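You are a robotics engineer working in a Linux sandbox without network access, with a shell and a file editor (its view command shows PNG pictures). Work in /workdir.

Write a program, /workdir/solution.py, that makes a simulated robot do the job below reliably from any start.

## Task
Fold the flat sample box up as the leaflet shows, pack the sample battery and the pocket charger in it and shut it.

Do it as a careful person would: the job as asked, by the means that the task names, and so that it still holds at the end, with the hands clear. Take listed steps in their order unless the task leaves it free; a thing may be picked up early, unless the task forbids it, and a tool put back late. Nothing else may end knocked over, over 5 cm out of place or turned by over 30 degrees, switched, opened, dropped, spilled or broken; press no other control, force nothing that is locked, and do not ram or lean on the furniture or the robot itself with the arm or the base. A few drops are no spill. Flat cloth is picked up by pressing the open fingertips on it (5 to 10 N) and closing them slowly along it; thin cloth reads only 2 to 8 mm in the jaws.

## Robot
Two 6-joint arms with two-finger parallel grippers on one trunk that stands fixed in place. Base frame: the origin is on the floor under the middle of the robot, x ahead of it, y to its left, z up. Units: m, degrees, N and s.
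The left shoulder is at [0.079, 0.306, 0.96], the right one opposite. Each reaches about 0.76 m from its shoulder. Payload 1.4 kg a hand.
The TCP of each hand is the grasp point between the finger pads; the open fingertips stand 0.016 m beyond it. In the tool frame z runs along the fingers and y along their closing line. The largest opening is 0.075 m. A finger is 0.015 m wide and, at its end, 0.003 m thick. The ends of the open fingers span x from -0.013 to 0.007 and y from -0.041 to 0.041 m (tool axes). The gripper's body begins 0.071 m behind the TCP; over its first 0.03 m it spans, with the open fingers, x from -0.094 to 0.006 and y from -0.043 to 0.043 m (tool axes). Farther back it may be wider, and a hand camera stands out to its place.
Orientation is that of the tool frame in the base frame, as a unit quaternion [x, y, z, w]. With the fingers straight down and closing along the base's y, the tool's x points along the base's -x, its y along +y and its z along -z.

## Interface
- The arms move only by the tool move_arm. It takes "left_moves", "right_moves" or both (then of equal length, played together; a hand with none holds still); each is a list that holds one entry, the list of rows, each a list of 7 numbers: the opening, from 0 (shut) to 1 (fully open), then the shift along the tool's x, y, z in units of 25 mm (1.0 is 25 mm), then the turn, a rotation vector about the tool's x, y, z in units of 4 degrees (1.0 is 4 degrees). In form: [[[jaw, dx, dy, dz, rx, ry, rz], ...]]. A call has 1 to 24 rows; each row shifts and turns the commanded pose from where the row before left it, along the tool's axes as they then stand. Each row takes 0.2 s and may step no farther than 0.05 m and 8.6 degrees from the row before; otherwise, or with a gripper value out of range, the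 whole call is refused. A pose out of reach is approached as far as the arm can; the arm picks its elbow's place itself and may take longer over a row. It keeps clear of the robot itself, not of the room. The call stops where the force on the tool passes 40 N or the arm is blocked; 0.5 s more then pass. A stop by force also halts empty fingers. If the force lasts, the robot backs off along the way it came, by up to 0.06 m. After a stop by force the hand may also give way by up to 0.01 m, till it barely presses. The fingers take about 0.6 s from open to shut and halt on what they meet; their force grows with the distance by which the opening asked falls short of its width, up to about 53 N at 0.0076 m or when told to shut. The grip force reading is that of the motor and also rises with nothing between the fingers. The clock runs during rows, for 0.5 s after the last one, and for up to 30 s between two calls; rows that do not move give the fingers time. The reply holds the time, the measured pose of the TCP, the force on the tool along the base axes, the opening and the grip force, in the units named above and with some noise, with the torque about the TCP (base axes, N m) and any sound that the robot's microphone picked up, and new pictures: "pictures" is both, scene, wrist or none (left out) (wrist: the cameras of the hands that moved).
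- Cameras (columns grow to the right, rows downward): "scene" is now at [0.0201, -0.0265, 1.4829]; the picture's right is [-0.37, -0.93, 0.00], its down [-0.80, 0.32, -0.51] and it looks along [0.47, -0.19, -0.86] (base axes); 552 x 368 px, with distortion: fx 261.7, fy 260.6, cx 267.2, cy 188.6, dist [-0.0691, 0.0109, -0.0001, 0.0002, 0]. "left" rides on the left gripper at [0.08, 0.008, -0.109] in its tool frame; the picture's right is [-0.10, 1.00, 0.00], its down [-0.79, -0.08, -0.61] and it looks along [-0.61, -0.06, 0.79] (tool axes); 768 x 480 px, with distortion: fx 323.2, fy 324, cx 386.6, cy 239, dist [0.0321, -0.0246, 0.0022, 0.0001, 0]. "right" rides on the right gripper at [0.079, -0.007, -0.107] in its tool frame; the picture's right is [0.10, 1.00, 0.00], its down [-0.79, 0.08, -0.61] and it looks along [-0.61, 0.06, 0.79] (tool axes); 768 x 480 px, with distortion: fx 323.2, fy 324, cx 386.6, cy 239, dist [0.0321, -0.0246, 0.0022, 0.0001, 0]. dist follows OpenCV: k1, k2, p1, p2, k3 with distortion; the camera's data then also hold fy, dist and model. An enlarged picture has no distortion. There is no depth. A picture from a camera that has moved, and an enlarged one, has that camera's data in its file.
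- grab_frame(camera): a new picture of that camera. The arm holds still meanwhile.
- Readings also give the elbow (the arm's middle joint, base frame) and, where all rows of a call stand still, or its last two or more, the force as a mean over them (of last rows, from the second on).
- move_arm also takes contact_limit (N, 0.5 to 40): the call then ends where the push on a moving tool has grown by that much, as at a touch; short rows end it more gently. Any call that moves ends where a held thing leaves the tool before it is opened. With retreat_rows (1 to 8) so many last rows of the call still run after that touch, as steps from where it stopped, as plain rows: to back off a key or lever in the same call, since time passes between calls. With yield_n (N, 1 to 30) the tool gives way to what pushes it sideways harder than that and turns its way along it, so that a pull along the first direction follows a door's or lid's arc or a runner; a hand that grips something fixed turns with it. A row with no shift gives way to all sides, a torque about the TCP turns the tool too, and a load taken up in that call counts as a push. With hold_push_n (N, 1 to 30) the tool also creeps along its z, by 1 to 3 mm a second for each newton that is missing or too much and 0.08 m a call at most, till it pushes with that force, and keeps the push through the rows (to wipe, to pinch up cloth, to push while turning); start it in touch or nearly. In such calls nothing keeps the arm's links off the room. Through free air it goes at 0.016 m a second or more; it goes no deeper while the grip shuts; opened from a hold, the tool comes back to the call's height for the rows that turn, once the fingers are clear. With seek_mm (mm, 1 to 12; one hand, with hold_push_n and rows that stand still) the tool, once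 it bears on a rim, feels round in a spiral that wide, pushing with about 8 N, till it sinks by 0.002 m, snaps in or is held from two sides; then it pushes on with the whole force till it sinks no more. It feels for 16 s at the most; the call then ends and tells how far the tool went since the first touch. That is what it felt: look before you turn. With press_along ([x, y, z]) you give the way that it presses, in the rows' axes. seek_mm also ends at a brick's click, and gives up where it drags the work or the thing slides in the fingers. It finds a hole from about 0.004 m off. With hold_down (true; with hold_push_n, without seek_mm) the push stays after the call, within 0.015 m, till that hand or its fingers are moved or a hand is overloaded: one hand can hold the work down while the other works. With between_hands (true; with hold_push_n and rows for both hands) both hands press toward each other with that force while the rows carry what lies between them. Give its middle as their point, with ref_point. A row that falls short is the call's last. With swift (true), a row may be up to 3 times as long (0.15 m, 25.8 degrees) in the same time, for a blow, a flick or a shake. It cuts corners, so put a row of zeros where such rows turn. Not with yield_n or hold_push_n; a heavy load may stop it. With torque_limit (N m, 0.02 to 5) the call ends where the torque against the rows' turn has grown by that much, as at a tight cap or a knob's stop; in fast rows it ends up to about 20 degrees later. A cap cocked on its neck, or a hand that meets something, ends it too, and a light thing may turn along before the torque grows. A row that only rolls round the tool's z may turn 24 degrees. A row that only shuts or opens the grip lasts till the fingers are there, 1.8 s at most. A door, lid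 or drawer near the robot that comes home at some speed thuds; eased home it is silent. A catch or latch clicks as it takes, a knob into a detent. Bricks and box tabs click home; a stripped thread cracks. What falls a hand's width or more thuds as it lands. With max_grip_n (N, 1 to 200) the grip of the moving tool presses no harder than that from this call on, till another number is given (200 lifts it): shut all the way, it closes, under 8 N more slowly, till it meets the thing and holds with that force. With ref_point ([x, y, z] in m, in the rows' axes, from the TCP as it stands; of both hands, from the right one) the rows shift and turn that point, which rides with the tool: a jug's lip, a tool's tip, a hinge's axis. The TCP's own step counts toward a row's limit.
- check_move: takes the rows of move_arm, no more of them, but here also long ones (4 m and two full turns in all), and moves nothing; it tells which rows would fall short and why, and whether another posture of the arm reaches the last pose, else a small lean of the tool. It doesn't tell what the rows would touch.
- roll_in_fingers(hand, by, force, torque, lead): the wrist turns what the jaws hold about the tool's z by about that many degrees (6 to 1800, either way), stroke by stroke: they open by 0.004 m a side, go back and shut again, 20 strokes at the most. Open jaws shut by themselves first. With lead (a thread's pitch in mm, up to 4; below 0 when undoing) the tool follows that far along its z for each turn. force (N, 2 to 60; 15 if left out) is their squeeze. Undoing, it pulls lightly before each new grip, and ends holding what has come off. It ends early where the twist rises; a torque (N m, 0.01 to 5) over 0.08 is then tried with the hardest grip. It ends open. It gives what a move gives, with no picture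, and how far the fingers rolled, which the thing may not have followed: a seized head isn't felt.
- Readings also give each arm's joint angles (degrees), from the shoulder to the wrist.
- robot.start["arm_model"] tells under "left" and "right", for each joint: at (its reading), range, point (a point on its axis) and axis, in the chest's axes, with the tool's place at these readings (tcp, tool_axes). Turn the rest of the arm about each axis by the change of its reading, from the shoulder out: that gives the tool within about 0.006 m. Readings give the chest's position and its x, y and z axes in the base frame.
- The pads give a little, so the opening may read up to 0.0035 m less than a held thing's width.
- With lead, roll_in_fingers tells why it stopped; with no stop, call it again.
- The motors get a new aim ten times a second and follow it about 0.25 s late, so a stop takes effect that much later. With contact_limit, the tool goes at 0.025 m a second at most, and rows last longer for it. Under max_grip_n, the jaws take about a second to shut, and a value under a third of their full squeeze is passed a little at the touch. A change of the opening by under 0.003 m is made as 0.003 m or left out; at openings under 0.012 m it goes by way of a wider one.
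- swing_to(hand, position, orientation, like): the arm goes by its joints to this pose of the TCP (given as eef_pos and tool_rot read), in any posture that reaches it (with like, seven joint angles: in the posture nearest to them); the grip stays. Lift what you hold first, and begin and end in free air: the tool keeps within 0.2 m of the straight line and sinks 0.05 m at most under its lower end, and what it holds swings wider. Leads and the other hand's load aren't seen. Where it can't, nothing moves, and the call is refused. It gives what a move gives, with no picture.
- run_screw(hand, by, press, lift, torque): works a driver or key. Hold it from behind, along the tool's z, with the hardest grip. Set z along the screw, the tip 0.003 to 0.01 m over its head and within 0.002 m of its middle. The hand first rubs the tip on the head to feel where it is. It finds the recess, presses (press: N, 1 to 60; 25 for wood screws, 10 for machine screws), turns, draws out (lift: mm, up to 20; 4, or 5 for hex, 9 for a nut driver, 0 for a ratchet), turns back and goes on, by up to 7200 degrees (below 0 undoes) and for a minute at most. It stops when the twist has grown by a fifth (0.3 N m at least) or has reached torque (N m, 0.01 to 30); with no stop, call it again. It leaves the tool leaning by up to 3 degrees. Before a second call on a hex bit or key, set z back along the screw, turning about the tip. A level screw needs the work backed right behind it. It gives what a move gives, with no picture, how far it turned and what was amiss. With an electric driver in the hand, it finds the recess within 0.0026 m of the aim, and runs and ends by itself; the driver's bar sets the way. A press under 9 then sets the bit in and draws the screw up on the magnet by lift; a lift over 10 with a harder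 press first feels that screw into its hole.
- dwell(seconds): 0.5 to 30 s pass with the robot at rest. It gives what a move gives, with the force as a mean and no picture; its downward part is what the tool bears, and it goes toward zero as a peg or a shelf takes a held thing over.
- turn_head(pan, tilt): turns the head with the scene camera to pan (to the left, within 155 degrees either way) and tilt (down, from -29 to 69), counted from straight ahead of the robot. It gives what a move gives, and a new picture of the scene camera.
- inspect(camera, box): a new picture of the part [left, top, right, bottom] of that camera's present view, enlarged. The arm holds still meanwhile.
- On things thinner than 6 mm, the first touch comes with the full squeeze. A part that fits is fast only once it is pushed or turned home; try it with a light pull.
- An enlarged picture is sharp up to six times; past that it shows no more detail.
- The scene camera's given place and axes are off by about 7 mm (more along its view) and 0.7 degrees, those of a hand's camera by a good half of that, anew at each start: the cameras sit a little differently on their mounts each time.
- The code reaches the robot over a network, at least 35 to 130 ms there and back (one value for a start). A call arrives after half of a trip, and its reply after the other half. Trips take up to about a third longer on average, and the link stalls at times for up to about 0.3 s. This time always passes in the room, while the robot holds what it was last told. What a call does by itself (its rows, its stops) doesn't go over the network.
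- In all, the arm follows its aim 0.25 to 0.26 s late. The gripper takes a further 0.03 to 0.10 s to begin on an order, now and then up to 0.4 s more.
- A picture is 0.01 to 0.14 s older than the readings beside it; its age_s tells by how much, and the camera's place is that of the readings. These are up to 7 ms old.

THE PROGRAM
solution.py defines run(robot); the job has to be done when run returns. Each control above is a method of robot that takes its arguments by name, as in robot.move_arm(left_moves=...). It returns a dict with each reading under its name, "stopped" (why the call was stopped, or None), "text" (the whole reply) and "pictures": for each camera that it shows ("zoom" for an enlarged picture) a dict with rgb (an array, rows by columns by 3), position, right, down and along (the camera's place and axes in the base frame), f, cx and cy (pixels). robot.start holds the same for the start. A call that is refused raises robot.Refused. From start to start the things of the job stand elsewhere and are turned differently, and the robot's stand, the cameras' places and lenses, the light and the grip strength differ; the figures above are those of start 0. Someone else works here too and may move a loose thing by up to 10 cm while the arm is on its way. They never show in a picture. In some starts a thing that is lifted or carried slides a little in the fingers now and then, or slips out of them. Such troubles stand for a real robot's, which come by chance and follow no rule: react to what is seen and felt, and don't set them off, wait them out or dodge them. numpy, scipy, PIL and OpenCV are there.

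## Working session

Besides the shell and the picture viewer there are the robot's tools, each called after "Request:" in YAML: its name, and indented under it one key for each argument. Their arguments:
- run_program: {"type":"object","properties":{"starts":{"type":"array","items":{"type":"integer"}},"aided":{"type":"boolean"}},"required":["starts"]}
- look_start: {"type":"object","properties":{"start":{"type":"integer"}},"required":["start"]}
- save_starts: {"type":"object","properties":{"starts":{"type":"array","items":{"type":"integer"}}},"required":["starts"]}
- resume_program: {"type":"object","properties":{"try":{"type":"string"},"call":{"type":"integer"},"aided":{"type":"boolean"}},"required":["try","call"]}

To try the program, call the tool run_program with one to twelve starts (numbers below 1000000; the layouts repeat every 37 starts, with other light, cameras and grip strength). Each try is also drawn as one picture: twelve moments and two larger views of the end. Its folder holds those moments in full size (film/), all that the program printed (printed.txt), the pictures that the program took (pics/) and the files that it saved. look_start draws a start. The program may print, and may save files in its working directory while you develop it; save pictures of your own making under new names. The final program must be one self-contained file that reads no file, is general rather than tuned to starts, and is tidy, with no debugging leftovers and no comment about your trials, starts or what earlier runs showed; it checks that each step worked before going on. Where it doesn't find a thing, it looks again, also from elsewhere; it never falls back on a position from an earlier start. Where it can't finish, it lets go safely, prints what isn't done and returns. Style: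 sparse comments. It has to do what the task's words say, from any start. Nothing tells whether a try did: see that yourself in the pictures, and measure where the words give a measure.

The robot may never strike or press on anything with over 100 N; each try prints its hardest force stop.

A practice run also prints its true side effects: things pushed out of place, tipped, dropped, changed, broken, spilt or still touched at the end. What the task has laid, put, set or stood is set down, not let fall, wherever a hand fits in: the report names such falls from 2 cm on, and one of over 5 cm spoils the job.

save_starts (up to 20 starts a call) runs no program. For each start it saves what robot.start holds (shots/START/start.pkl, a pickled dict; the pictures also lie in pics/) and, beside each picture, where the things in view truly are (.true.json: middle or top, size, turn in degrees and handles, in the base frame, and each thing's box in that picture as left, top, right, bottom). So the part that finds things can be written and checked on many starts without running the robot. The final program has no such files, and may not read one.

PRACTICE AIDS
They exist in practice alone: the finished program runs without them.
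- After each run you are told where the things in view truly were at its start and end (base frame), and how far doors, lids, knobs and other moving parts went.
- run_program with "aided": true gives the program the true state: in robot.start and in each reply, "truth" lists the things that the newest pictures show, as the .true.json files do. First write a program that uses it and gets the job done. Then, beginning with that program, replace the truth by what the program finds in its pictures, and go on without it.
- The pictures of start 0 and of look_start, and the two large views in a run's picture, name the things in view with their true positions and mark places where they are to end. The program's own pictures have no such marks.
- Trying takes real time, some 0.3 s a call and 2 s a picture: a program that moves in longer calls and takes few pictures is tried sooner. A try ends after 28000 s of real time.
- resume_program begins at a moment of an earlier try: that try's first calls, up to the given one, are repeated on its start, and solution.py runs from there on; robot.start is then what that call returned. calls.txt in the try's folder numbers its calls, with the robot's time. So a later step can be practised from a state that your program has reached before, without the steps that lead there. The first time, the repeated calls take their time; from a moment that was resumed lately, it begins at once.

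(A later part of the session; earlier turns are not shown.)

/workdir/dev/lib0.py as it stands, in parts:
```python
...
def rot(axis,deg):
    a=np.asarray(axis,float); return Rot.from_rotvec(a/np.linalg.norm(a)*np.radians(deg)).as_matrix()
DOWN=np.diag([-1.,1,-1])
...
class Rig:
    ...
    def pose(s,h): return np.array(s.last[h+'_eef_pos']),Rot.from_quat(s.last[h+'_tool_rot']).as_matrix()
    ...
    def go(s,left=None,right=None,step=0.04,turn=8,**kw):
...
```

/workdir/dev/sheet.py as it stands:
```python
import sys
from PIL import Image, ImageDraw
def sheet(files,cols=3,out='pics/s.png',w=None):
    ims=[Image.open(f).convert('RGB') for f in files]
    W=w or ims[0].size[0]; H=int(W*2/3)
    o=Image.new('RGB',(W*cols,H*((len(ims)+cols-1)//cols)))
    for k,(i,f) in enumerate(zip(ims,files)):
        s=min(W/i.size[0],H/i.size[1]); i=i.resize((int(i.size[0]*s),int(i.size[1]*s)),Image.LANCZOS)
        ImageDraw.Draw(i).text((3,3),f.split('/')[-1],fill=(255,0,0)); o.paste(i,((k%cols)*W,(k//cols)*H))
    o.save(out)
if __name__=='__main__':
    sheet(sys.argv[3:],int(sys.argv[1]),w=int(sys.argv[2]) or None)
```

View /workdir/pics/s.png

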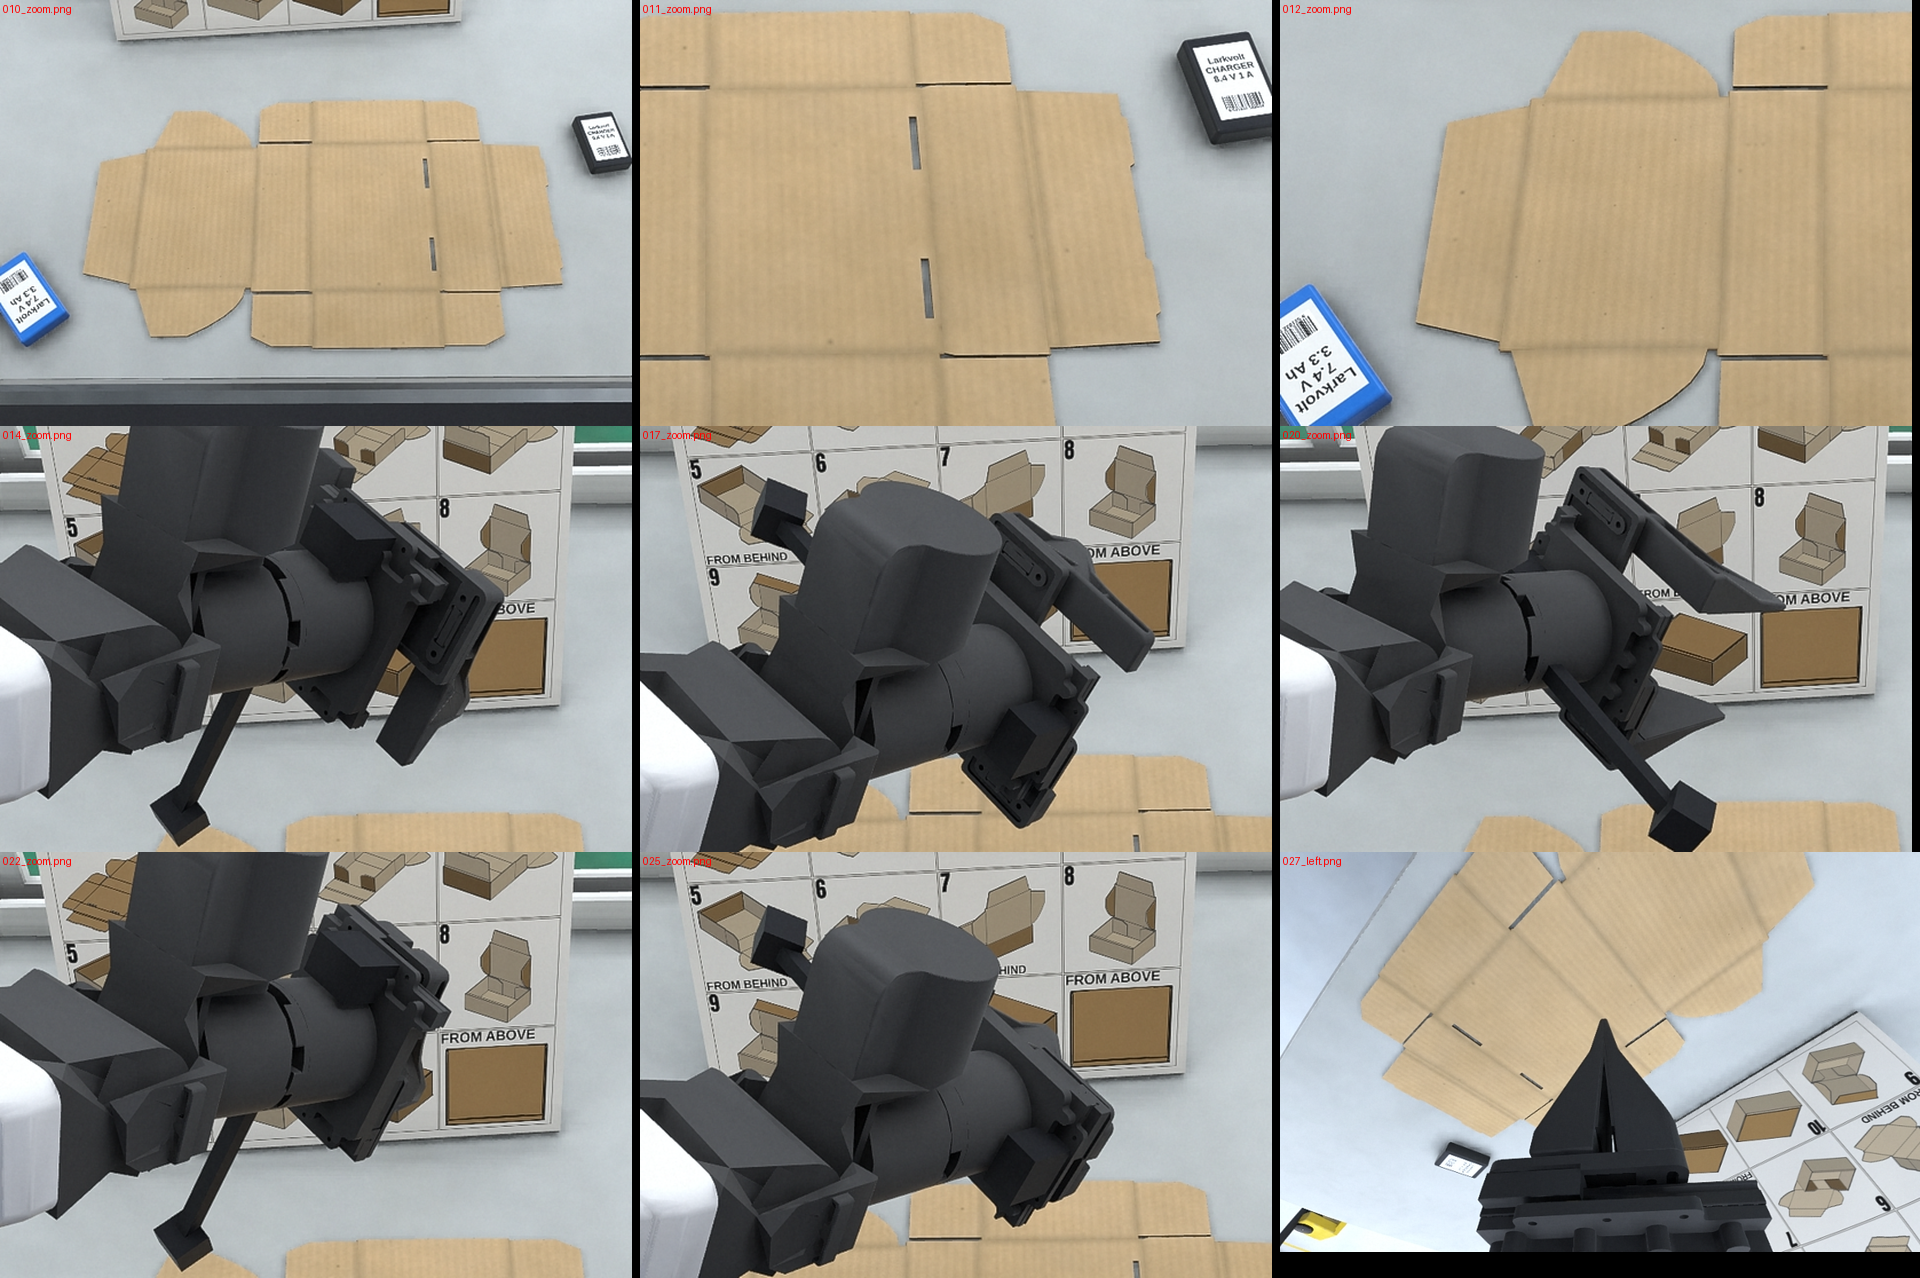

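```bash
cd /workdir; cat >> dev/lib0.py <<'E'
    def one(s,h,tag=''):
        p,R=s.pose(h); q,S=s.cmd[h]
        print(tag,h[0],p,'err',np.round((p-q)*1e3,1),'deg',np.round(np.degrees(Rot.from_matrix(R@S.T).as_rotvec()),1),'F',s.last[h+'_contact_force'],'w',s.last[h+'_grip_width'])
def box_of(pic,p,half):
    d=np.asarray(p)-pic['position']; x=d@pic['right']/(d@pic['along']); y=d@pic['down']/(d@pic['along'])
    k=1+pic['dist'][0]*(x*x+y*y)
    u,v=pic['cx']+pic['f']*x*k,pic['cy']+pic['f']*y*k
    return [int(u-half*1.5),int(v-half),int(u+half*1.5),int(v+half)]
def tell(r,tag=''):
    out=[]
    for t in r.get('truth',[]):
        n=t['name'].replace('flat sample box','').strip()
        if n=='': out.insert(0,f"box {t['centre']} yaw {t['yaw']} tilt {t.get('tilt')}")
        elif 'now' in t and abs(t['now'])>0.4: out.append(f"{n}={t['now']}")
    print('  TRUTH',tag,'; '.join(out))
def tool(az,tilt,roll=0):
    return rot(Z,az)@rot([0,1,0],-tilt)@DOWN@rot(Z,roll)
E
cat > dev/e2.py <<'E'
def run(robot):
    g=Rig(robot)
    r=robot.turn_head(pan=0,tilt=60); sc=r['pictures']['scene']
    def snap(tag,p=[0.36,-0.04,0.78],half=60):
        r=robot.inspect(camera='scene',box=box_of(sc,p,half)); tell(r,tag)
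    L=tool(-60,30)
    g.go(left=[([0.41,-0.02,0.80],L,0)],right=[([0.25,-0.2,0.88],tool(30,10),0)],max_grip_n=10)
    for z in (0.775,0.765,0.761,0.758,0.755,0.752,0.749,0.746):
        g.go(left=[([0.41,-0.02,z],L)]); g.one('left','press %.3f'%z)
    snap('held')
    R=tool(45,25,45)
    print(R)
    g.go(right=[([0.225,-0.06,0.80],R)]);g.one('right')
    for z in (0.77,0.762,0.759,0.756,0.753,0.750):
        g.go(right=[([0.222,-0.06,z],R)]); g.one('right','press %.3f'%z)
    snap('down')
    for x in (0.228,0.232,0.236,0.240,0.244):
        g.go(right=[([x,-0.06,0.753],R)]); g.one('right','x %.3f'%x)
    snap('edge')
    for a in (10,20,40,60,90):
        c=np.array([0.2995,-0.06,0.753]);rr=0.2995-0.244
        g.go(right=[(c+rr*np.array([-np.cos(np.radians(a)),0,np.sin(np.radians(a))]),R)],step=0.005); g.one('right','a %d'%a)
        snap('a%d'%a)
E
cat dev/lib0.py dev/e2.py > solution.py
```

```text
(no output)
```

Request:
run_program:
  starts: [5]
  aided: true

```text
start 5: the program ran to its end; ended at 30 s after 35 calls; force stops 0; side effects: sb box is still touched; picture: runs/005_start5/film.png
truly, at the start (base frame, m): flat sample box middle [0.386, -0.048, 0.741], turned 0.0 degrees; sample battery middle [0.291, 0.3, 0.748], turned 130.0 degrees; flat sample box inside top [0.386, -0.047, 0.743], turned 0.0 degrees; pocket charger middle [0.467, -0.303, 0.749], turned -81.0 degrees; flat sample box left lid wing middle [0.282, 0.141, 0.741], turned to 0.0 degrees (shut 90.0, open 0.0); flat sample box lid middle [0.386, 0.138, 0.741], turned to -0.0 degrees (shut 90.0, open 0.0); flat sample box left back ear middle [0.27, 0.044, 0.741], turned to 0.0 degrees (shut 90.0, open 0.0); flat sample box lid flap middle [0.386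, 0.224, 0.741], turned to -0.0 degrees (shut 90.0, open 0.0); flat sample box back wall middle [0.386, 0.047, 0.741], turned to -0.0 degrees (shut 90.0, open 0.0); flat sample box right lid wing middle [0.489, 0.141, 0.741], turned to 0.0 degrees (shut 90.0, open 0.0); flat sample box left side middle [0.27, -0.049, 0.741], turned to -0.0 degrees (shut 90.0, open 0.0); flat sample box right back ear middle [0.501, 0.044, 0.741], turned to 0.0 degrees (shut 90.0, open 0.0); flat sample box right side middle [0.502, -0.048, 0.741], turned to -0.0 degrees (shut 90.0, open 0.0); flat sample box left front ear middle [0.271, -0.141, 0.741], turned to -0.0 degrees (shut 90.0, open 0.0); flat sample box front wall middle [0.386, -0.144, 0.741], turned to -0.0 degrees (shut 90.0, open 0.0); flat sample box inner wall middle [0.386, -0.208, 0.741], turned to -0.0 degrees (shut 90.0, open 0.0)
truly, at the end (base frame, m): flat sample box middle [0.388, -0.05, 0.741], turned 0.0 degrees; sample battery middle [0.291, 0.3, 0.748], turned 130.0 degrees; flat sample box inside top [0.388, -0.048, 0.743], turned 0.0 degrees; pocket charger middle [0.467, -0.303, 0.749], turned -81.0 degrees; flat sample box back wall middle [0.388, 0.046, 0.741], turned to 0.0 degrees (shut 90.0, open 0.0); flat sample box right side middle [0.504, -0.05, 0.742], turned to 0.0 degrees (shut 90.0, open 0.0); flat sample box right back ear middle [0.503, 0.043, 0.742], turned to 0.0 degrees (shut 90.0, open 0.0); flat sample box left side middle [0.272, -0.05, 0.742], turned to 0.0 degrees (shut 90.0, open 0.0); flat sample box left front ear middle [0.273, -0.143, 0.742], turned to 0.0 degrees (shut 90.0, open 0.0); flat sample box front wall middle [0.388, -0.146, 0.742], turned to -0.0 degrees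 (shut 90.0, open 0.0); flat sample box lid middle [0.388, 0.136, 0.742], turned to -0.0 degrees (shut 90.0, open 0.0); flat sample box left back ear middle [0.272, 0.042, 0.742], turned to 0.0 degrees (shut 90.0, open 0.0); flat sample box right front ear middle [0.504, -0.143, 0.742], turned to 0.0 degrees (shut 90.0, open 0.0); flat sample box right lid wing middle [0.491, 0.139, 0.742], turned to 0.0 degrees (shut 90.0, open 0.0); flat sample box wall top middle [0.388, -0.178, 0.742], turned to -0.0 degrees (shut 90.0, open 0.0); flat sample box inner wall middle [0.388, -0.21, 0.742], turned to -0.0 degrees (shut 90.0, open 0.0)
truly, parts that move: flat sample box left lid wing turns from 90 (shut) to 0 (open) degrees: 0 at the start, 0 to 0 on the way, 0 at the end; flat sample box lid turns from 90 (shut) to 0 (open) degrees: -0 at the start, -0 to -0 on the way, -0 at the end; flat sample box left back ear turns from 90 (shut) to 0 (open) degrees: 0 at the start, 0 to 0 on the way, 0 at the end; flat sample box lid flap turns from 90 (shut) to 0 (open) degrees: -0 at the start, -0 to -0 on the way, -0 at the end; flat sample box back wall turns from 90 (shut) to 0 (open) degrees: -0 at the start, -0 to -0 on the way, 0 at the end; flat sample box right lid wing turns from 90 (shut) to 0 (open) degrees: 0 at the start, 0 to 0 on the way, 0 at the end; flat sample box left side turns from 90 (shut) to 0 (open) degrees: -0 at the start, -0 to -0 on the way, 0 at the end; flat sample box right back ear turns from 90 (shut) to 0 (open) degrees: 0 at the start, 0 to 0 on the way, 0 at the end
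0.1] F [-2.3, 0.9, 7.4] w 0.0
press 0.749 l [ 0.4122 -0.0209  0.7672] err [ 2.2 -0.9 18.2] deg [-0.4 -0.4 -0.1] F [-4.8, 4.2, 9.8] w 0.0
press 0.746 l [ 0.412  -0.0212  0.7669] err [ 2.  -1.2 20.9] deg [-0.4 -0.4 -0.1] F [-3.9, 3.9, 10.5] w 0.0
  TRUTH held box [0.387, -0.05, 0.741] yaw 0.0 tilt 0
[[-0.9532 -0.0468  0.2988]
 [ 0.0468  0.9532  0.2988]
 [-0.2988  0.2988 -0.9063]]
 r [ 0.2236 -0.0591  0.8036] err [-1.4  0.9  3.6] deg [0.4 0.3 0.1] F [1.0, -0.9, 4.4] w 0.0
press 0.770 r [ 0.2227 -0.0602  0.7947] err [ 0.7 -0.2 24.7] deg [0.1 0.4 0.1] F [0.1, -0.3, 0.9] w 0.0
press 0.762 r [ 0.2227 -0.0602  0.7947] err [ 0.7 -0.2 32.7] deg [0.1 0.4 0.1] F [-0.3, -0.2, 1.1] w 0.0
press 0.759 r [ 0.2227 -0.0602  0.7947] err [ 0.7 -0.2 35.7] deg [0.1 0.4 0.1] F [1.4, -0.5, 1.0] w 0.0
press 0.756 r [ 0.2227 -0.0602  0.7947] err [ 0.7 -0.2 38.7] deg [0.1 0.4 0.1] F [1.1, 1.1, 1.0] w 0.0
press 0.753 r [ 0.2227 -0.0602  0.7946] err [ 0.7 -0.2 41.6] deg [0.1 0.4 0.1] F [-0.1, -0.3, 0.7] w 0.0
press 0.750 r [ 0.2226 -0.0602  0.7946] err [ 0.6 -0.2 44.6] deg [0.1 0.4 0.1] F [-0.1, -0.3, 0.9] w 0.0
  TRUTH down box [0.388, -0.05, 0.741] yaw 0.0 tilt 0
x 0.228 r [ 0.2275 -0.0598  0.7976] err [-0.5  0.2 44.6] deg [0.1 0.4 0.1] F [-1.5, -0.4, -0.6] w 0.0
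x 0.232 r [ 0.2328 -0.0592  0.7981] err [ 0.8  0.8 45.1] deg [ 0.1  0.1 -0.1] F [-2.2, -2.0, 0.9] w 0.0
x 0.236 r [ 0.2364 -0.0594  0.7991] err [ 0.4  0.6 46.1] deg [ 0.3  0.  -0.2] F [-1.0, -0.7, 0.0] w 0.0
x 0.240 r [ 0.2409 -0.0591  0.7986] err [ 0.9  0.9 45.6] deg [ 0.1 -0.1 -0.2] F [-2.1, -1.2, 0.2] w 0.0
x 0.244 r [ 0.245  -0.06    0.7977] err [ 1.   0.  44.7] deg [ 0.1  0.  -0.2] F [-3.2, -0.7, 0.7] w 0.0
  TRUTH edge box [0.388, -0.05, 0.741] yaw 0.0 tilt 0
a 10 r [ 0.2446 -0.0609  0.8036] err [-0.2 -0.9 41. ] deg [-0.3  0.3 -0.2] F [-0.4, 1.0, -1.9] w 0.0
  TRUTH a10 box [0.388, -0.05, 0.741] yaw 0.0 tilt 0
a 20 r [ 0.2478 -0.0609  0.8126] err [ 0.5 -0.9 40.6] deg [-0.3  0.3 -0.2] F [-0.3, -0.1, -2.2] w 0.0
  TRUTH a20 box [0.388, -0.05, 0.741] yaw 0.0 tilt 0
a 40 r [ 0.2567 -0.061   0.8294] err [-0.3 -1.  40.7] deg [-0.2  0.4 -0.2] F [-4.3, -1.4, -1.4] w 0.0
  TRUTH a40 box [0.388, -0.05, 0.741] yaw 0.0 tilt 0
a 60 r [ 0.2715 -0.0604  0.8432] err [-0.2 -0.4 42.1] deg [-0.1  0.2 -0.2] F [-3.4, -1.1, -2.1] w 0.0
  TRUTH a60 box [0.388, -0.05, 0.741] yaw 0.0 tilt 0
a 90 r [ 0.3008 -0.0594  0.8519] err [ 1.3  0.6 43.4] deg [ 0.1 -0.1 -0.1] F [-0.4, -1.5, -1.3] w 0.0
  TRUTH a90 box [0.388, -0.05, 0.741] yaw 0.0 tilt 0
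```

```bash
cd /workdir; head -9 runs/005_start5/printed.txt; python3 dev/sheet.py 2 0 $(ls runs/005_start5/pics/*_zoom.png | head -2) runs/005_start5/film/11*
```

```text
press 0.775 l [ 0.4108 -0.0209  0.7782] err [ 0.8 -0.9  3.2] deg [-0.3 -0.2 -0.1] F [3.9, -2.0, 1.2] w 0.0
press 0.765 l [ 0.4101 -0.0207  0.7688] err [ 0.1 -0.7  3.8] deg [-0.3 -0.1 -0. ] F [0.3, 2.3, 3.7] w 0.0
press 0.761 l [ 0.4112 -0.0196  0.7684] err [1.2 0.4 7.4] deg [-0.3 -0.2 -0. ] F [-0.2, 1.0, 3.9] w 0.0
press 0.758 l [ 0.4108 -0.02    0.768 ] err [ 0.8  0.  10. ] deg [-0.3 -0.1 -0. ] F [-1.6, 1.7, 6.8] w 0.0
press 0.755 l [ 0.4115 -0.0199  0.7677] err [ 1.5  0.1 12.7] deg [-0.3 -0.2 -0. ] F [-2.2, 2.3, 7.2] w 0.0
press 0.752 l [ 0.4114 -0.0203  0.7676] err [ 1.4 -0.3 15.6] deg [-0.5 -0.3 -0.1] F [-2.3, 0.9, 7.4] w 0.0
press 0.749 l [ 0.4122 -0.0209  0.7672] err [ 2.2 -0.9 18.2] deg [-0.4 -0.4 -0.1] F [-4.8, 4.2, 9.8] w 0.0
press 0.746 l [ 0.412  -0.0212  0.7669] err [ 2.  -1.2 20.9] deg [-0.4 -0.4 -0.1] F [-3.9, 3.9, 10.5] w 0.0
  TRUTH held box [0.387, -0.05, 0.741] yaw 0.0 tilt 0
```

View /workdir/pics/s.png

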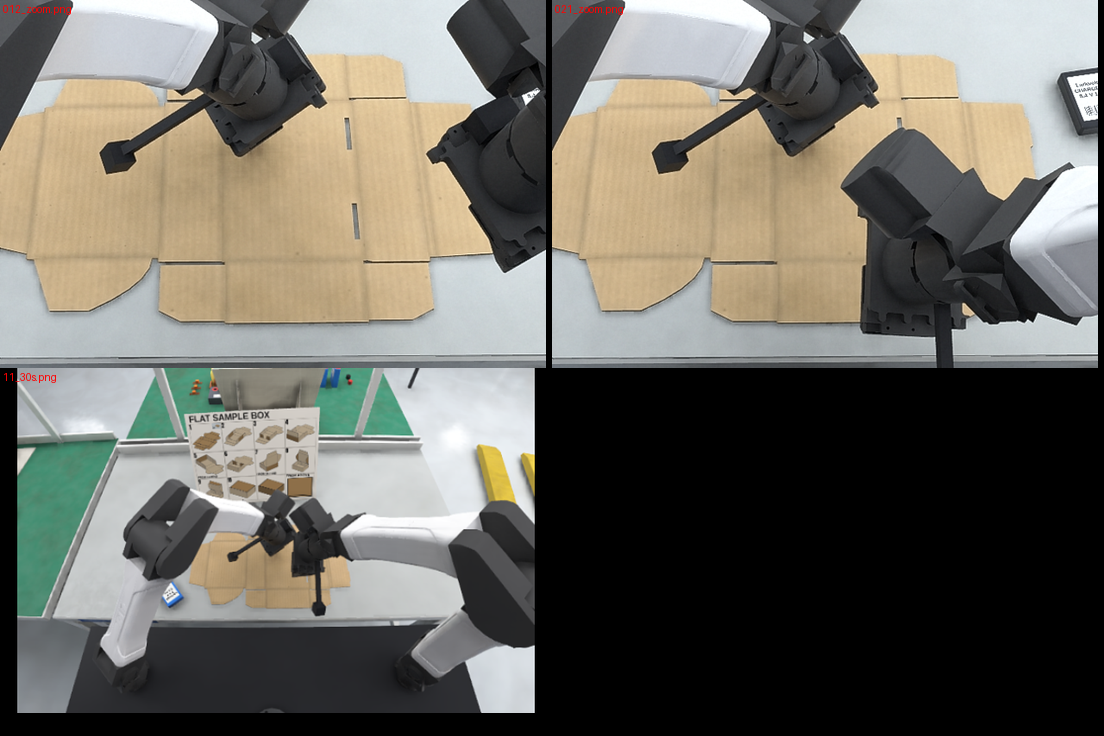

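```bash
cd /workdir; cat > dev/e3.py <<'E'
def run(robot):
    g=Rig(robot)
    r=robot.turn_head(pan=0,tilt=60); sc=r['pictures']['scene']
    def snap(tag,p=[0.42,-0.06,0.78],half=55):
        r=robot.inspect(camera='scene',box=box_of(sc,p,half)); tell(r,tag)
    O=np.array([0.477,-0.061,0.74]);Bx=rot(Z,-6.3)
    def P(x,y,z,R): return O+Bx@[x,y,z]-R@[-0.003,0,0.016]
    L=tool(-70,35)
    g.go(left=[(P(0,0.04,0.06,L),L,0)],right=[([0.3,-0.25,0.88],tool(30,10),0)],max_grip_n=10)
    rows,_,_=g.rows('right',[([0.222,-0.06,0.75],tool(45,25,45))],1,180)
    print(robot.check_move(right_moves=[rows])['text'][:500])
    g.go(left=[(P(0,0.04,0.02,L),L,0)])
    g.go(left=[(P(0,0.04,-0.012,L),L,0)],step=0.008); g.one('left')
    R=tool(45,35,45)
    def tip(h):
        p,S=g.pose(h); return Bx.T@(p+S@[-0.003,0,0.016]-O)
    print('left tip',tip('left'))
    g.go(right=[(P(-0.165,-0.01,0.05,R),R)]);g.one('right')
    g.go(right=[(P(-0.165,-0.01,-0.002,R),R)],step=0.008);g.one('right');print(tip('right'))
    z0=tip('right')[2]
    snap('down')
    for x in (-0.155,-0.15,-0.145,-0.14,-0.135):
        g.go(right=[(P(x,-0.01,z0-0.005,R),R)]); g.one('right','x %.3f'%x);print(tip('right'))
    snap('edge')
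    for a in (10,20,40,60,90):
        rr=0.135-0.0865
        g.go(right=[(P(-0.0865-rr*np.cos(np.radians(a)),-0.01,z0+rr*np.sin(np.radians(a)),R),R)],step=0.005); g.one('right','a %d'%a)
        snap('a%d'%a)
E
cat dev/lib0.py dev/e3.py > solution.py
```

```text
(no output)
```

Request:
run_program:
  starts: [11]
  aided: true

```text
start 11: the program ran to its end; ended at 20 s after 24 calls; force stops 0; side effects: sb box is still touched; picture: runs/006_start11/film.png
truly, at the start (base frame, m): flat sample box middle [0.477, -0.061, 0.741], turned -6.0 degrees; sample battery middle [0.59, 0.262, 0.748], turned 86.0 degrees; flat sample box inside top [0.477, -0.059, 0.743], turned -6.0 degrees; pocket charger middle [0.574, -0.478, 0.749], turned 84.0 degrees; flat sample box left front ear middle [0.352, -0.142, 0.741], turned to -0.0 degrees (shut 90.0, open 0.0); flat sample box inner wall middle [0.461, -0.22, 0.741], turned to -0.0 degrees (shut 90.0, open 0.0); flat sample box wall top middle [0.464, -0.189, 0.741], turned to -0.0 degrees (shut 90.0, open 0.0); flat sample box front wall middle [0.467, -0.156, 0.741], turned to -0.0 degrees (shut 90.0, open 0.0); flat sample box left side middle [0.361, -0.05, 0.741], turned to -0.0 degrees (shut 90.0, open 0.0); flat sample box right front ear middle [0.582, -0.165, 0.741], turned to -0.0 degrees (shut 90.0, open 0.0); flat sample box left back ear middle [0.371, 0.043, 0.741], turned to 0.0 degrees (shut 90.0, open 0.0); flat sample box back wall middle [0.486, 0.034, 0.741], turned to -0.0 degrees (shut 90.0, open 0.0); flat sample box right side middle [0.592, -0.073, 0.741], turned to -0.0 degrees (shut 90.0, open 0.0); flat sample box lid flap middle [0.504, 0.21, 0.741],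 turned to -0.0 degrees (shut 90.0, open 0.0); flat sample box left lid wing middle [0.393, 0.138, 0.741], turned to 0.0 degrees (shut 90.0, open 0.0); flat sample box right back ear middle [0.601, 0.02, 0.741], turned to 0.0 degrees (shut 90.0, open 0.0)
truly, at the end (base frame, m): flat sample box middle [0.484, -0.067, 0.741], turned -6.0 degrees; sample battery middle [0.59, 0.262, 0.748], turned 86.0 degrees; flat sample box inside top [0.484, -0.065, 0.743], turned -6.0 degrees; flat sample box back wall middle [0.493, 0.029, 0.742], turned to 0.0 degrees (shut 90.0, open 0.0); flat sample box left back ear middle [0.378, 0.037, 0.742], turned to 0.0 degrees (shut 90.0, open 0.0); flat sample box right back ear middle [0.608, 0.014, 0.742], turned to 0.0 degrees (shut 90.0, open 0.0); flat sample box left side middle [0.368, -0.055, 0.742], turned to 0.0 degrees (shut 90.0, open 0.0); flat sample box right side middle [0.599, -0.078, 0.742], turned to 0.0 degrees (shut 90.0, open 0.0); flat sample box lid middle [0.503, 0.119, 0.742], turned to -0.0 degrees (shut 90.0, open 0.0); flat sample box front wall middle [0.474, -0.162, 0.742], turned to -0.0 degrees (shut 90.0, open 0.0); flat sample box left lid wing middle [0.4, 0.132, 0.742], turned to 0.0 degrees (shut 90.0, open 0.0); flat sample box left front ear middle [0.359, -0.147, 0.742], turned to -0.0 degrees (shut 90.0, open 0.0); flat sample box right lid wing middle [0.606, 0.111, 0.742], turned to 0.0 degrees (shut 90.0, open 0.0); flat sample box wall top middle [0.47, -0.194, 0.742], turned to -0.0 degrees (shut 90.0, open 0.0); flat sample box right front ear middle [0.589, -0.17, 0.742], turned to 0.0 degrees (shut 90.0, open 0.0); flat sample box inner wall middle [0.467, -0.226, 0.742], turned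 to -0.0 degrees (shut 90.0, open 0.0)
truly, parts that move: flat sample box left front ear turns from 90 (shut) to 0 (open) degrees: -0 at the start, -0 to -0 on the way, -0 at the end; flat sample box inner wall turns from 90 (shut) to 0 (open) degrees: -0 at the start, -0 to -0 on the way, -0 at the end; flat sample box wall top turns from 90 (shut) to 0 (open) degrees: -0 at the start, -0 to -0 on the way, -0 at the end; flat sample box front wall turns from 90 (shut) to 0 (open) degrees: -0 at the start, -0 to -0 on the way, -0 at the end; flat sample box left side turns from 90 (shut) to 0 (open) degrees: -0 at the start, -0 to -0 on the way, 0 at the end; flat sample box right front ear turns from 90 (shut) to 0 (open) degrees: -0 at the start, -0 to -0 on the way, 0 at the end; flat sample box left back ear turns from 90 (shut) to 0 (open) degrees: 0 at the start, 0 to 0 on the way, 0 at the end; flat sample box back wall turns from 90 (shut) to 0 (open) degrees: -0 at the start, -0 to -0 on the way, 0 at the end
right hand would fall short: row 1 (row 1: the arm would meet the robot's body; short by 0.071 m and 10.0 degrees; no clear posture reaches the last pose from here; it does with the tool turned by [-21.0, 21.0, 0.0] degrees about the base axes)
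 l [ 0.4865 -0.0149  0.7636] err [ 9.1 -4.6 24.2] deg [-1.4 -2.   0.1] F [-3.8, 2.4, 8.3] w 0.0
left tip [0.01   0.0362 0.0126]
 r [ 0.3048 -0.0619  0.8043] err [ 2.1 -2.8  2.4] deg [-0.5  0.   0.7] F [2.6, 2.1, 0.5] w 0.0
 r [ 0.3039 -0.0614  0.8041] err [ 1.2 -2.3 54.2] deg [-0.5  0.1  0.9] F [-0.9, -0.4, 1.7] w 0.0
[-0.1637 -0.0122  0.0521]
  TRUTH down box [0.483, -0.066, 0.741] yaw -6.0 tilt 0
x -0.155 r [ 0.3102 -0.0652  0.8488] err [-2.4 -5.1 49.8] deg [-1.   0.5  0.6] F [1.1, 1.7, -3.9] w 0.0
[-0.157  -0.0154  0.0967]
x -0.150 r [ 0.3176 -0.0646  0.8529] err [ 0.  -3.9 53.9] deg [-0.5 -0.2  0.3] F [-2.9, -0.7, -0.1] w 0.0
[-0.1495 -0.0139  0.101 ]
x -0.145 r [ 0.3216 -0.0653  0.8526] err [-1.  -4.1 53.6] deg [-0.6 -0.3  0.4] F [-1.9, -0.6, -1.5] w 0.0
[-0.1455 -0.0142  0.1007]
x -0.140 r [ 0.3269 -0.066   0.8522] err [-0.6 -4.2 53.2] deg [-0.6 -0.1  0.3] F [-1.9, -1.3, -1.0] w 0.0
[-0.1402 -0.0143  0.1003]
x -0.135 r [ 0.3331 -0.0653  0.8529] err [ 0.6 -3.  53.9] deg [-0.4 -0.4  0.4] F [-3.8, -1.2, 0.0] w 0.0
[-0.134  -0.0129  0.101 ]
  TRUTH edge box [0.483, -0.066, 0.741] yaw -6.0 tilt 0
a 10 r [ 0.3332 -0.0649  0.8625] err [-0.  -2.5 50.1] deg [-0.8  0.3  0.5] F [-0.8, -0.1, -2.9] w 0.0
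  TRUTH a10 box [0.483, -0.066, 0.741] yaw -6.0 tilt 0
a 20 r [ 0.334  -0.0667  0.8716] err [-1.4 -4.  51. ] deg [-0.9  0.3  0.5] F [-0.1, 0.7, -2.0] w 0.0
  TRUTH a20 box [0.483, -0.066, 0.741] yaw -6.0 tilt 0
a 40 r [ 0.3433 -0.0678  0.8859] err [-0.5 -4.2 50.7] deg [-1.   0.4  0.3] F [-1.5, 0.1, -1.2] w 0.0
  TRUTH a40 box [0.483, -0.066, 0.741] yaw -6.0 tilt 0
a 60 r [ 0.357  -0.0683  0.8994] err [ 0.4 -3.3 53.4] deg [-0.6 -0.3  0.4] F [-3.3, -0.4, -2.5] w 0.0
  TRUTH a60 box [0.483, -0.067, 0.741] yaw -6.0 tilt 0
a 90 r [ 0.3813 -0.0701  0.9079] err [ 0.6 -2.4 55.4] deg [-0.5 -0.3  0.4] F [-2.0, -1.9, -0.4] w 0.0
  TRUTH a90 box [0.484, -0.067, 0.741] yaw -6.0 tilt 0
```

```bash
cd /workdir; cat >> dev/lib0.py <<'E'
class Kin:
    IDX=[0,1,3,4,5,6]
    def __init__(s,start,h):
        m=start['arm_model'][h]; i=s.IDX
        s.at=np.radians(np.array(m['at'])[i]); s.axis=np.array(m['axis'])[i]; s.axis/=np.linalg.norm(s.axis,axis=1)[:,None]
        chest=np.array([0,0,0.96])
        s.point=np.array(m['point'])[i]+chest; s.lim=np.radians(np.array(m['range'])[i])
        s.tcp=np.array(m['tcp'])+chest; s.R=Rot.from_matrix(np.array(m['tool_axes']).T).as_matrix()
    def fk(s,q):
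        R=np.eye(3);t=np.zeros(3);pts=[];ax=[]
        Rs=Rot.from_rotvec(s.axis*(q-s.at)[:,None]).as_matrix()
        for k in range(6):
            pts.append(R@s.point[k]+t);ax.append(R@s.axis[k])
            t=t+R@(s.point[k]-Rs[k]@s.point[k]);R=R@Rs[k]
        return R@s.tcp+t,R@s.R,np.array(pts),np.array(ax)
    def ik(s,p,R,q=None,it=40):
        q=s.at.copy() if q is None else q.copy()
        for _ in range(it):
            a,S,pts,ax=s.fk(q)
            e=np.r_[p-a,0.2*Rot.from_matrix(R@S.T).as_rotvec()]
            if np.linalg.norm(e)<1e-4: break
            J=np.r_[np.cross(ax,a-pts).T,0.2*ax.T]
            d=np.linalg.solve(J.T@J+1e-4*np.eye(6),J.T@e)
            q=np.clip(q+d*min(1,0.4/np.abs(d).max()),s.lim[:,0],s.lim[:,1])
        return q,np.linalg.norm(e)
E
cat > dev/e4.py <<'E'
import pickle
def run(robot):
    g=Rig(robot); k=Kin(robot.start,'right')
    g.go(left=[([0.25,0.55,1.0],DOWN)],right=[([0.4,-0.2,0.9],tool(20,15))])
    rng=np.random.default_rng(0); out=[]
    while len(out)<700:
        p=np.array([rng.uniform(0.18,0.5),rng.uniform(-0.3,0.15),rng.uniform(0.75,0.83)])
        R=tool(rng.uniform(-30,130),rng.uniform(-10,80),rng.uniform(-130,130))
        q,e=k.ik(p,R,np.radians([20,50,70,60,90,0.]))
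        if e>1e-3: continue
        _,_,pts,_=k.fk(q)
        if min(pts[3:,0].min(),(p+R@[0.08,0,-0.11])[0])>0.27 and rng.random()<0.85: continue
        rows,_,_=g.rows('right',[(p+[0.03,0,0.14],R),(p,R)],1,180)
        try: t=robot.check_move(right_moves=[rows])['text']
        except robot.Refused as ex: t='REF'+str(ex)
        out.append((p,R,q,t))
    pickle.dump(out,open('probe1.pkl','wb'))
    r=g.go(right=[([0.222,-0.06,0.79],tool(45,35,45))]); print(r['text']); print(r.keys())
E
cat dev/lib0.py dev/e4.py > solution.py
```

```text
(no output)
```

Request:
run_program:
  starts: [11]

```text
start 11: the program ran to its end; ended at 37 s after 702 calls; force stops 0; side effects: none; picture: runs/007_start11/film.png
truly, at the start (base frame, m): flat sample box middle [0.477, -0.061, 0.741], turned -6.0 degrees; sample battery middle [0.59, 0.262, 0.748], turned 86.0 degrees; flat sample box inside top [0.477, -0.059, 0.743], turned -6.0 degrees; pocket charger middle [0.574, -0.478, 0.749], turned 84.0 degrees; flat sample box left front ear middle [0.352, -0.142, 0.741], turned to -0.0 degrees (shut 90.0, open 0.0); flat sample box inner wall middle [0.461, -0.22, 0.741], turned to -0.0 degrees (shut 90.0, open 0.0); flat sample box wall top middle [0.464, -0.189, 0.741], turned to -0.0 degrees (shut 90.0, open 0.0); flat sample box front wall middle [0.467, -0.156, 0.741], turned to -0.0 degrees (shut 90.0, open 0.0); flat sample box left side middle [0.361, -0.05, 0.741], turned to -0.0 degrees (shut 90.0, open 0.0); flat sample box right front ear middle [0.582, -0.165, 0.741], turned to -0.0 degrees (shut 90.0, open 0.0); flat sample box left back ear middle [0.371, 0.043, 0.741], turned to 0.0 degrees (shut 90.0, open 0.0); flat sample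 box back wall middle [0.486, 0.034, 0.741], turned to -0.0 degrees (shut 90.0, open 0.0); flat sample box right side middle [0.592, -0.073, 0.741], turned to -0.0 degrees (shut 90.0, open 0.0); flat sample box lid flap middle [0.504, 0.21, 0.741], turned to -0.0 degrees (shut 90.0, open 0.0); flat sample box left lid wing middle [0.393, 0.138, 0.741], turned to 0.0 degrees (shut 90.0, open 0.0); flat sample box right back ear middle [0.601, 0.02, 0.741], turned to 0.0 degrees (shut 90.0, open 0.0)
truly, at the end (base frame, m): flat sample box middle [0.477, -0.061, 0.741], turned -6.0 degrees; sample battery middle [0.59, 0.262, 0.748], turned 86.0 degrees; flat sample box inside top [0.477, -0.059, 0.743], turned -6.0 degrees; pocket charger middle [0.574, -0.478, 0.749], turned 84.0 degrees; flat sample box left front ear middle [0.352, -0.142, 0.741], turned to -0.0 degrees (shut 90.0, open 0.0); flat sample box left side middle [0.361, -0.05, 0.741], turned to -0.0 degrees (shut 90.0, open 0.0); flat sample box left back ear middle [0.371, 0.043, 0.741], turned to 0.0 degrees (shut 90.0, open 0.0); flat sample box front wall middle [0.467, -0.156, 0.741], turned to -0.0 degrees (shut 90.0, open 0.0); flat sample box wall top middle [0.464, -0.189, 0.741], turned to -0.0 degrees (shut 90.0, open 0.0); flat sample box inner wall middle [0.461, -0.22, 0.741], turned to -0.0 degrees (shut 90.0, open 0.0); flat sample box back wall middle [0.486, 0.034, 0.741], turned to -0.0 degrees (shut 90.0, open 0.0); flat sample box left lid wing middle [0.393, 0.138, 0.741], turned to 0.0 degrees (shut 90.0, open 0.0); flat sample box lid middle [0.495, 0.124, 0.741], turned to -0.0 degrees (shut 90.0, open 0.0); flat sample box right front ear middle [0.582, -0.165, 0.741],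 turned to -0.0 degrees (shut 90.0, open 0.0); flat sample box right side middle [0.592, -0.073, 0.741], turned to -0.0 degrees (shut 90.0, open 0.0); flat sample box right back ear middle [0.601, 0.02, 0.741], turned to 0.0 degrees (shut 90.0, open 0.0)
truly, parts that move: flat sample box left front ear turns from 90 (shut) to 0 (open) degrees: -0 at the start, -0 to -0 on the way, -0 at the end; flat sample box inner wall turns from 90 (shut) to 0 (open) degrees: -0 at the start, -0 to -0 on the way, -0 at the end; flat sample box wall top turns from 90 (shut) to 0 (open) degrees: -0 at the start, -0 to -0 on the way, -0 at the end; flat sample box front wall turns from 90 (shut) to 0 (open) degrees: -0 at the start, -0 to -0 on the way, -0 at the end; flat sample box left side turns from 90 (shut) to 0 (open) degrees: -0 at the start, -0 to -0 on the way, -0 at the end; flat sample box right front ear turns from 90 (shut) to 0 (open) degrees: -0 at the start, -0 to -0 on the way, -0 at the end; flat sample box left back ear turns from 90 (shut) to 0 (open) degrees: 0 at the start, 0 to 0 on the way, 0 at the end; flat sample box back wall turns from 90 (shut) to 0 (open) degrees: -0 at the start, -0 to -0 on the way, -0 at the end
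t: 36.9
left_eef_pos: [0.2505, 0.5512, 0.9959]
left_tool_rot: [-0.004, 1.0, 0.004, -0.003]
left_contact_force: [0.4, 1.3, -0.7]
left_torque: [0.05, 0.02, 0.02]
left_grip_width: 0.0749
left_finger_force: 0.1
left_joint angles: [-46.7, 15.8, 0.0, 82.9, 81.1, 90.6, -46.4]
left_elbow: [0.1227, 0.367, 1.2141]
right_eef_pos: [0.2529, -0.0816, 0.8094]
right_tool_rot: [-0.03, 0.963, 0.182, 0.197]
right_contact_force: [4.2, 1.0, 1.1]
right_torque: [-0.06, 0.12, 0.14]
right_grip_width: 0.0749
right_finger_force: 0.0
right_joint angles: [42.5, 2.3, 0.0, 150.9, -4.3, 89.0, 39.2]
right_elbow: [0.0831, -0.279, 1.2239]
right hand out of reach, approached as far as the arm can: row 6 (row 6: the arm would meet the robot's body; short by 0.006 m and 1.0 degrees)
right joints allow a turn about the tool's z of: [80.0, 0.0]
chest position: [-0.0001, -0.0001, 0.9599]
chest axes: [[1.0, 0.0, 0.0], [0.0, 1.0, 0.0], [0.0, 0.0, 1.0]]
head pan, tilt: [-6.8, 57.1]
dict_keys(['stopped', 'text', 't', 'left_eef_pos', 'left_tool_rot', 'left_contact_force', 'left_torque', 'left_grip_width', 'left_finger_force', 'left_joint angles', 'left_elbow', 'right_eef_pos', 'right_tool_rot', 'right_contact_force', 'right_torque', 'right_grip_width', 'right_finger_force', 'right_joint angles', 'right_elbow', 'right hand out of reach, approached as far as the arm can', "right joints allow a turn about the tool's z of", 'chest position', 'chest axes', 'head pan, tilt', 'pictures'])
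```

```bash
cd /workdir; ls . runs/007*/; cat > dev/an1.py <<'E'
import pickle,re,collections,glob,sys
sys.path.insert(0,'dev'); from lib0 import *
D=pickle.load(open(glob.glob('runs/007*/**/probe1.pkl',recursive=True)[0],'rb'))
k=Kin(pickle.load(open('shots/11/start.pkl','rb')),'right')
print(collections.Counter(re.sub(r'[-\d.]+','#',d[3])[:110] for d in D).most_common(12))
rows=[]
for p,R,q,t in D:
    a,S,pts,ax=k.fk(q)
    rows.append((("robot's body" in t),'fall short' in t,pts,p+R@[0.08,0,-0.11],p,R))
print(np.round(k.fk(np.radians([0,0,90,0,90,0]))[2],4),k.fk(np.radians([0,0,90,0,90,0]))[:2])
ok=[r for r in rows if not r[1]];bad=[r for r in rows if r[0]]
print(len(ok),len(bad))
import cv2
img=np.full((700,1500,3),255,np.uint8)
for j,f in enumerate((lambda r:r[2][3],lambda r:r[2][4],lambda r:r[3])):
    for S,c in ((bad,(0,0,255)),(ok,(0,160,0))):
        for r in S:
            v=f(r); cv2.circle(img,(int(j*500+v[0]*1000),int(700-(v[2]-0.7)*1500)),3,c,-1)
    for x in range(0,500,50): cv2.line(img,(j*500+x,0),(j*500+x,700),(200,200,200) if x else (0,0,0))
for z in (0.75,0.8,0.85,0.9,0.95,1.0,1.05): cv2.line(img,(0,int(700-(z-0.7)*1500)),(1500,int(700-(z-0.7)*1500)),(200,200,200)); cv2.putText(img,str(z),(0,int(700-(z-0.7)*1500)),0,0.5,(0,0,0))
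cv2.imwrite('pics/s.png',img)
E
python3 dev/an1.py
```

```text
.:
dev
pics
runs
shots
solution.py
start0

runs/007_start11/:
calls.txt
film
film.png
pics
printed.txt
probe1.pkl
solution.py
[('every row is in reach', 416), ("right hand would fall short: row # (row #: the arm would meet the robot's body; short by # m and # degrees; no", 236), ('right hand would fall short: row #, # (row #: joint # at its end (# is at the shoulder); short by # m and # de', 20), ('right hand would fall short: row # (row #: joint # at its end (# is at the shoulder); short by # m and # degre', 17), ("right hand would fall short: row #, # (row #: the arm would meet the robot's body; short by # m and # degrees;", 7), ("right hand would fall short: row #, # (row #: the arm can't take that pose from this posture; short by # m and", 2), ('right hand would fall short: row # (row #: the arm would meet the other arm; short by # m and # degrees; no cl', 1), ("right hand would fall short: row # (row #: the arm would meet the robot's body; short by # m and # degrees; an", 1)]
[[ 0.06   -0.3     0.9191]
 [ 0.08   -0.3     0.96  ]
 [ 0.08   -0.2999  1.224 ]
 [ 0.325  -0.3     1.2839]
 [ 0.399  -0.3     1.3235]
 [ 0.4343 -0.3     1.284 ]] (array([ 0.5653, -0.3   ,  1.24  ]), array([[-0.0002, -0.0001,  1.    ],
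       [-0.    ,  1.    ,  0.0001],
       [-1.    , -0.    , -0.0002]]))
416 244
```

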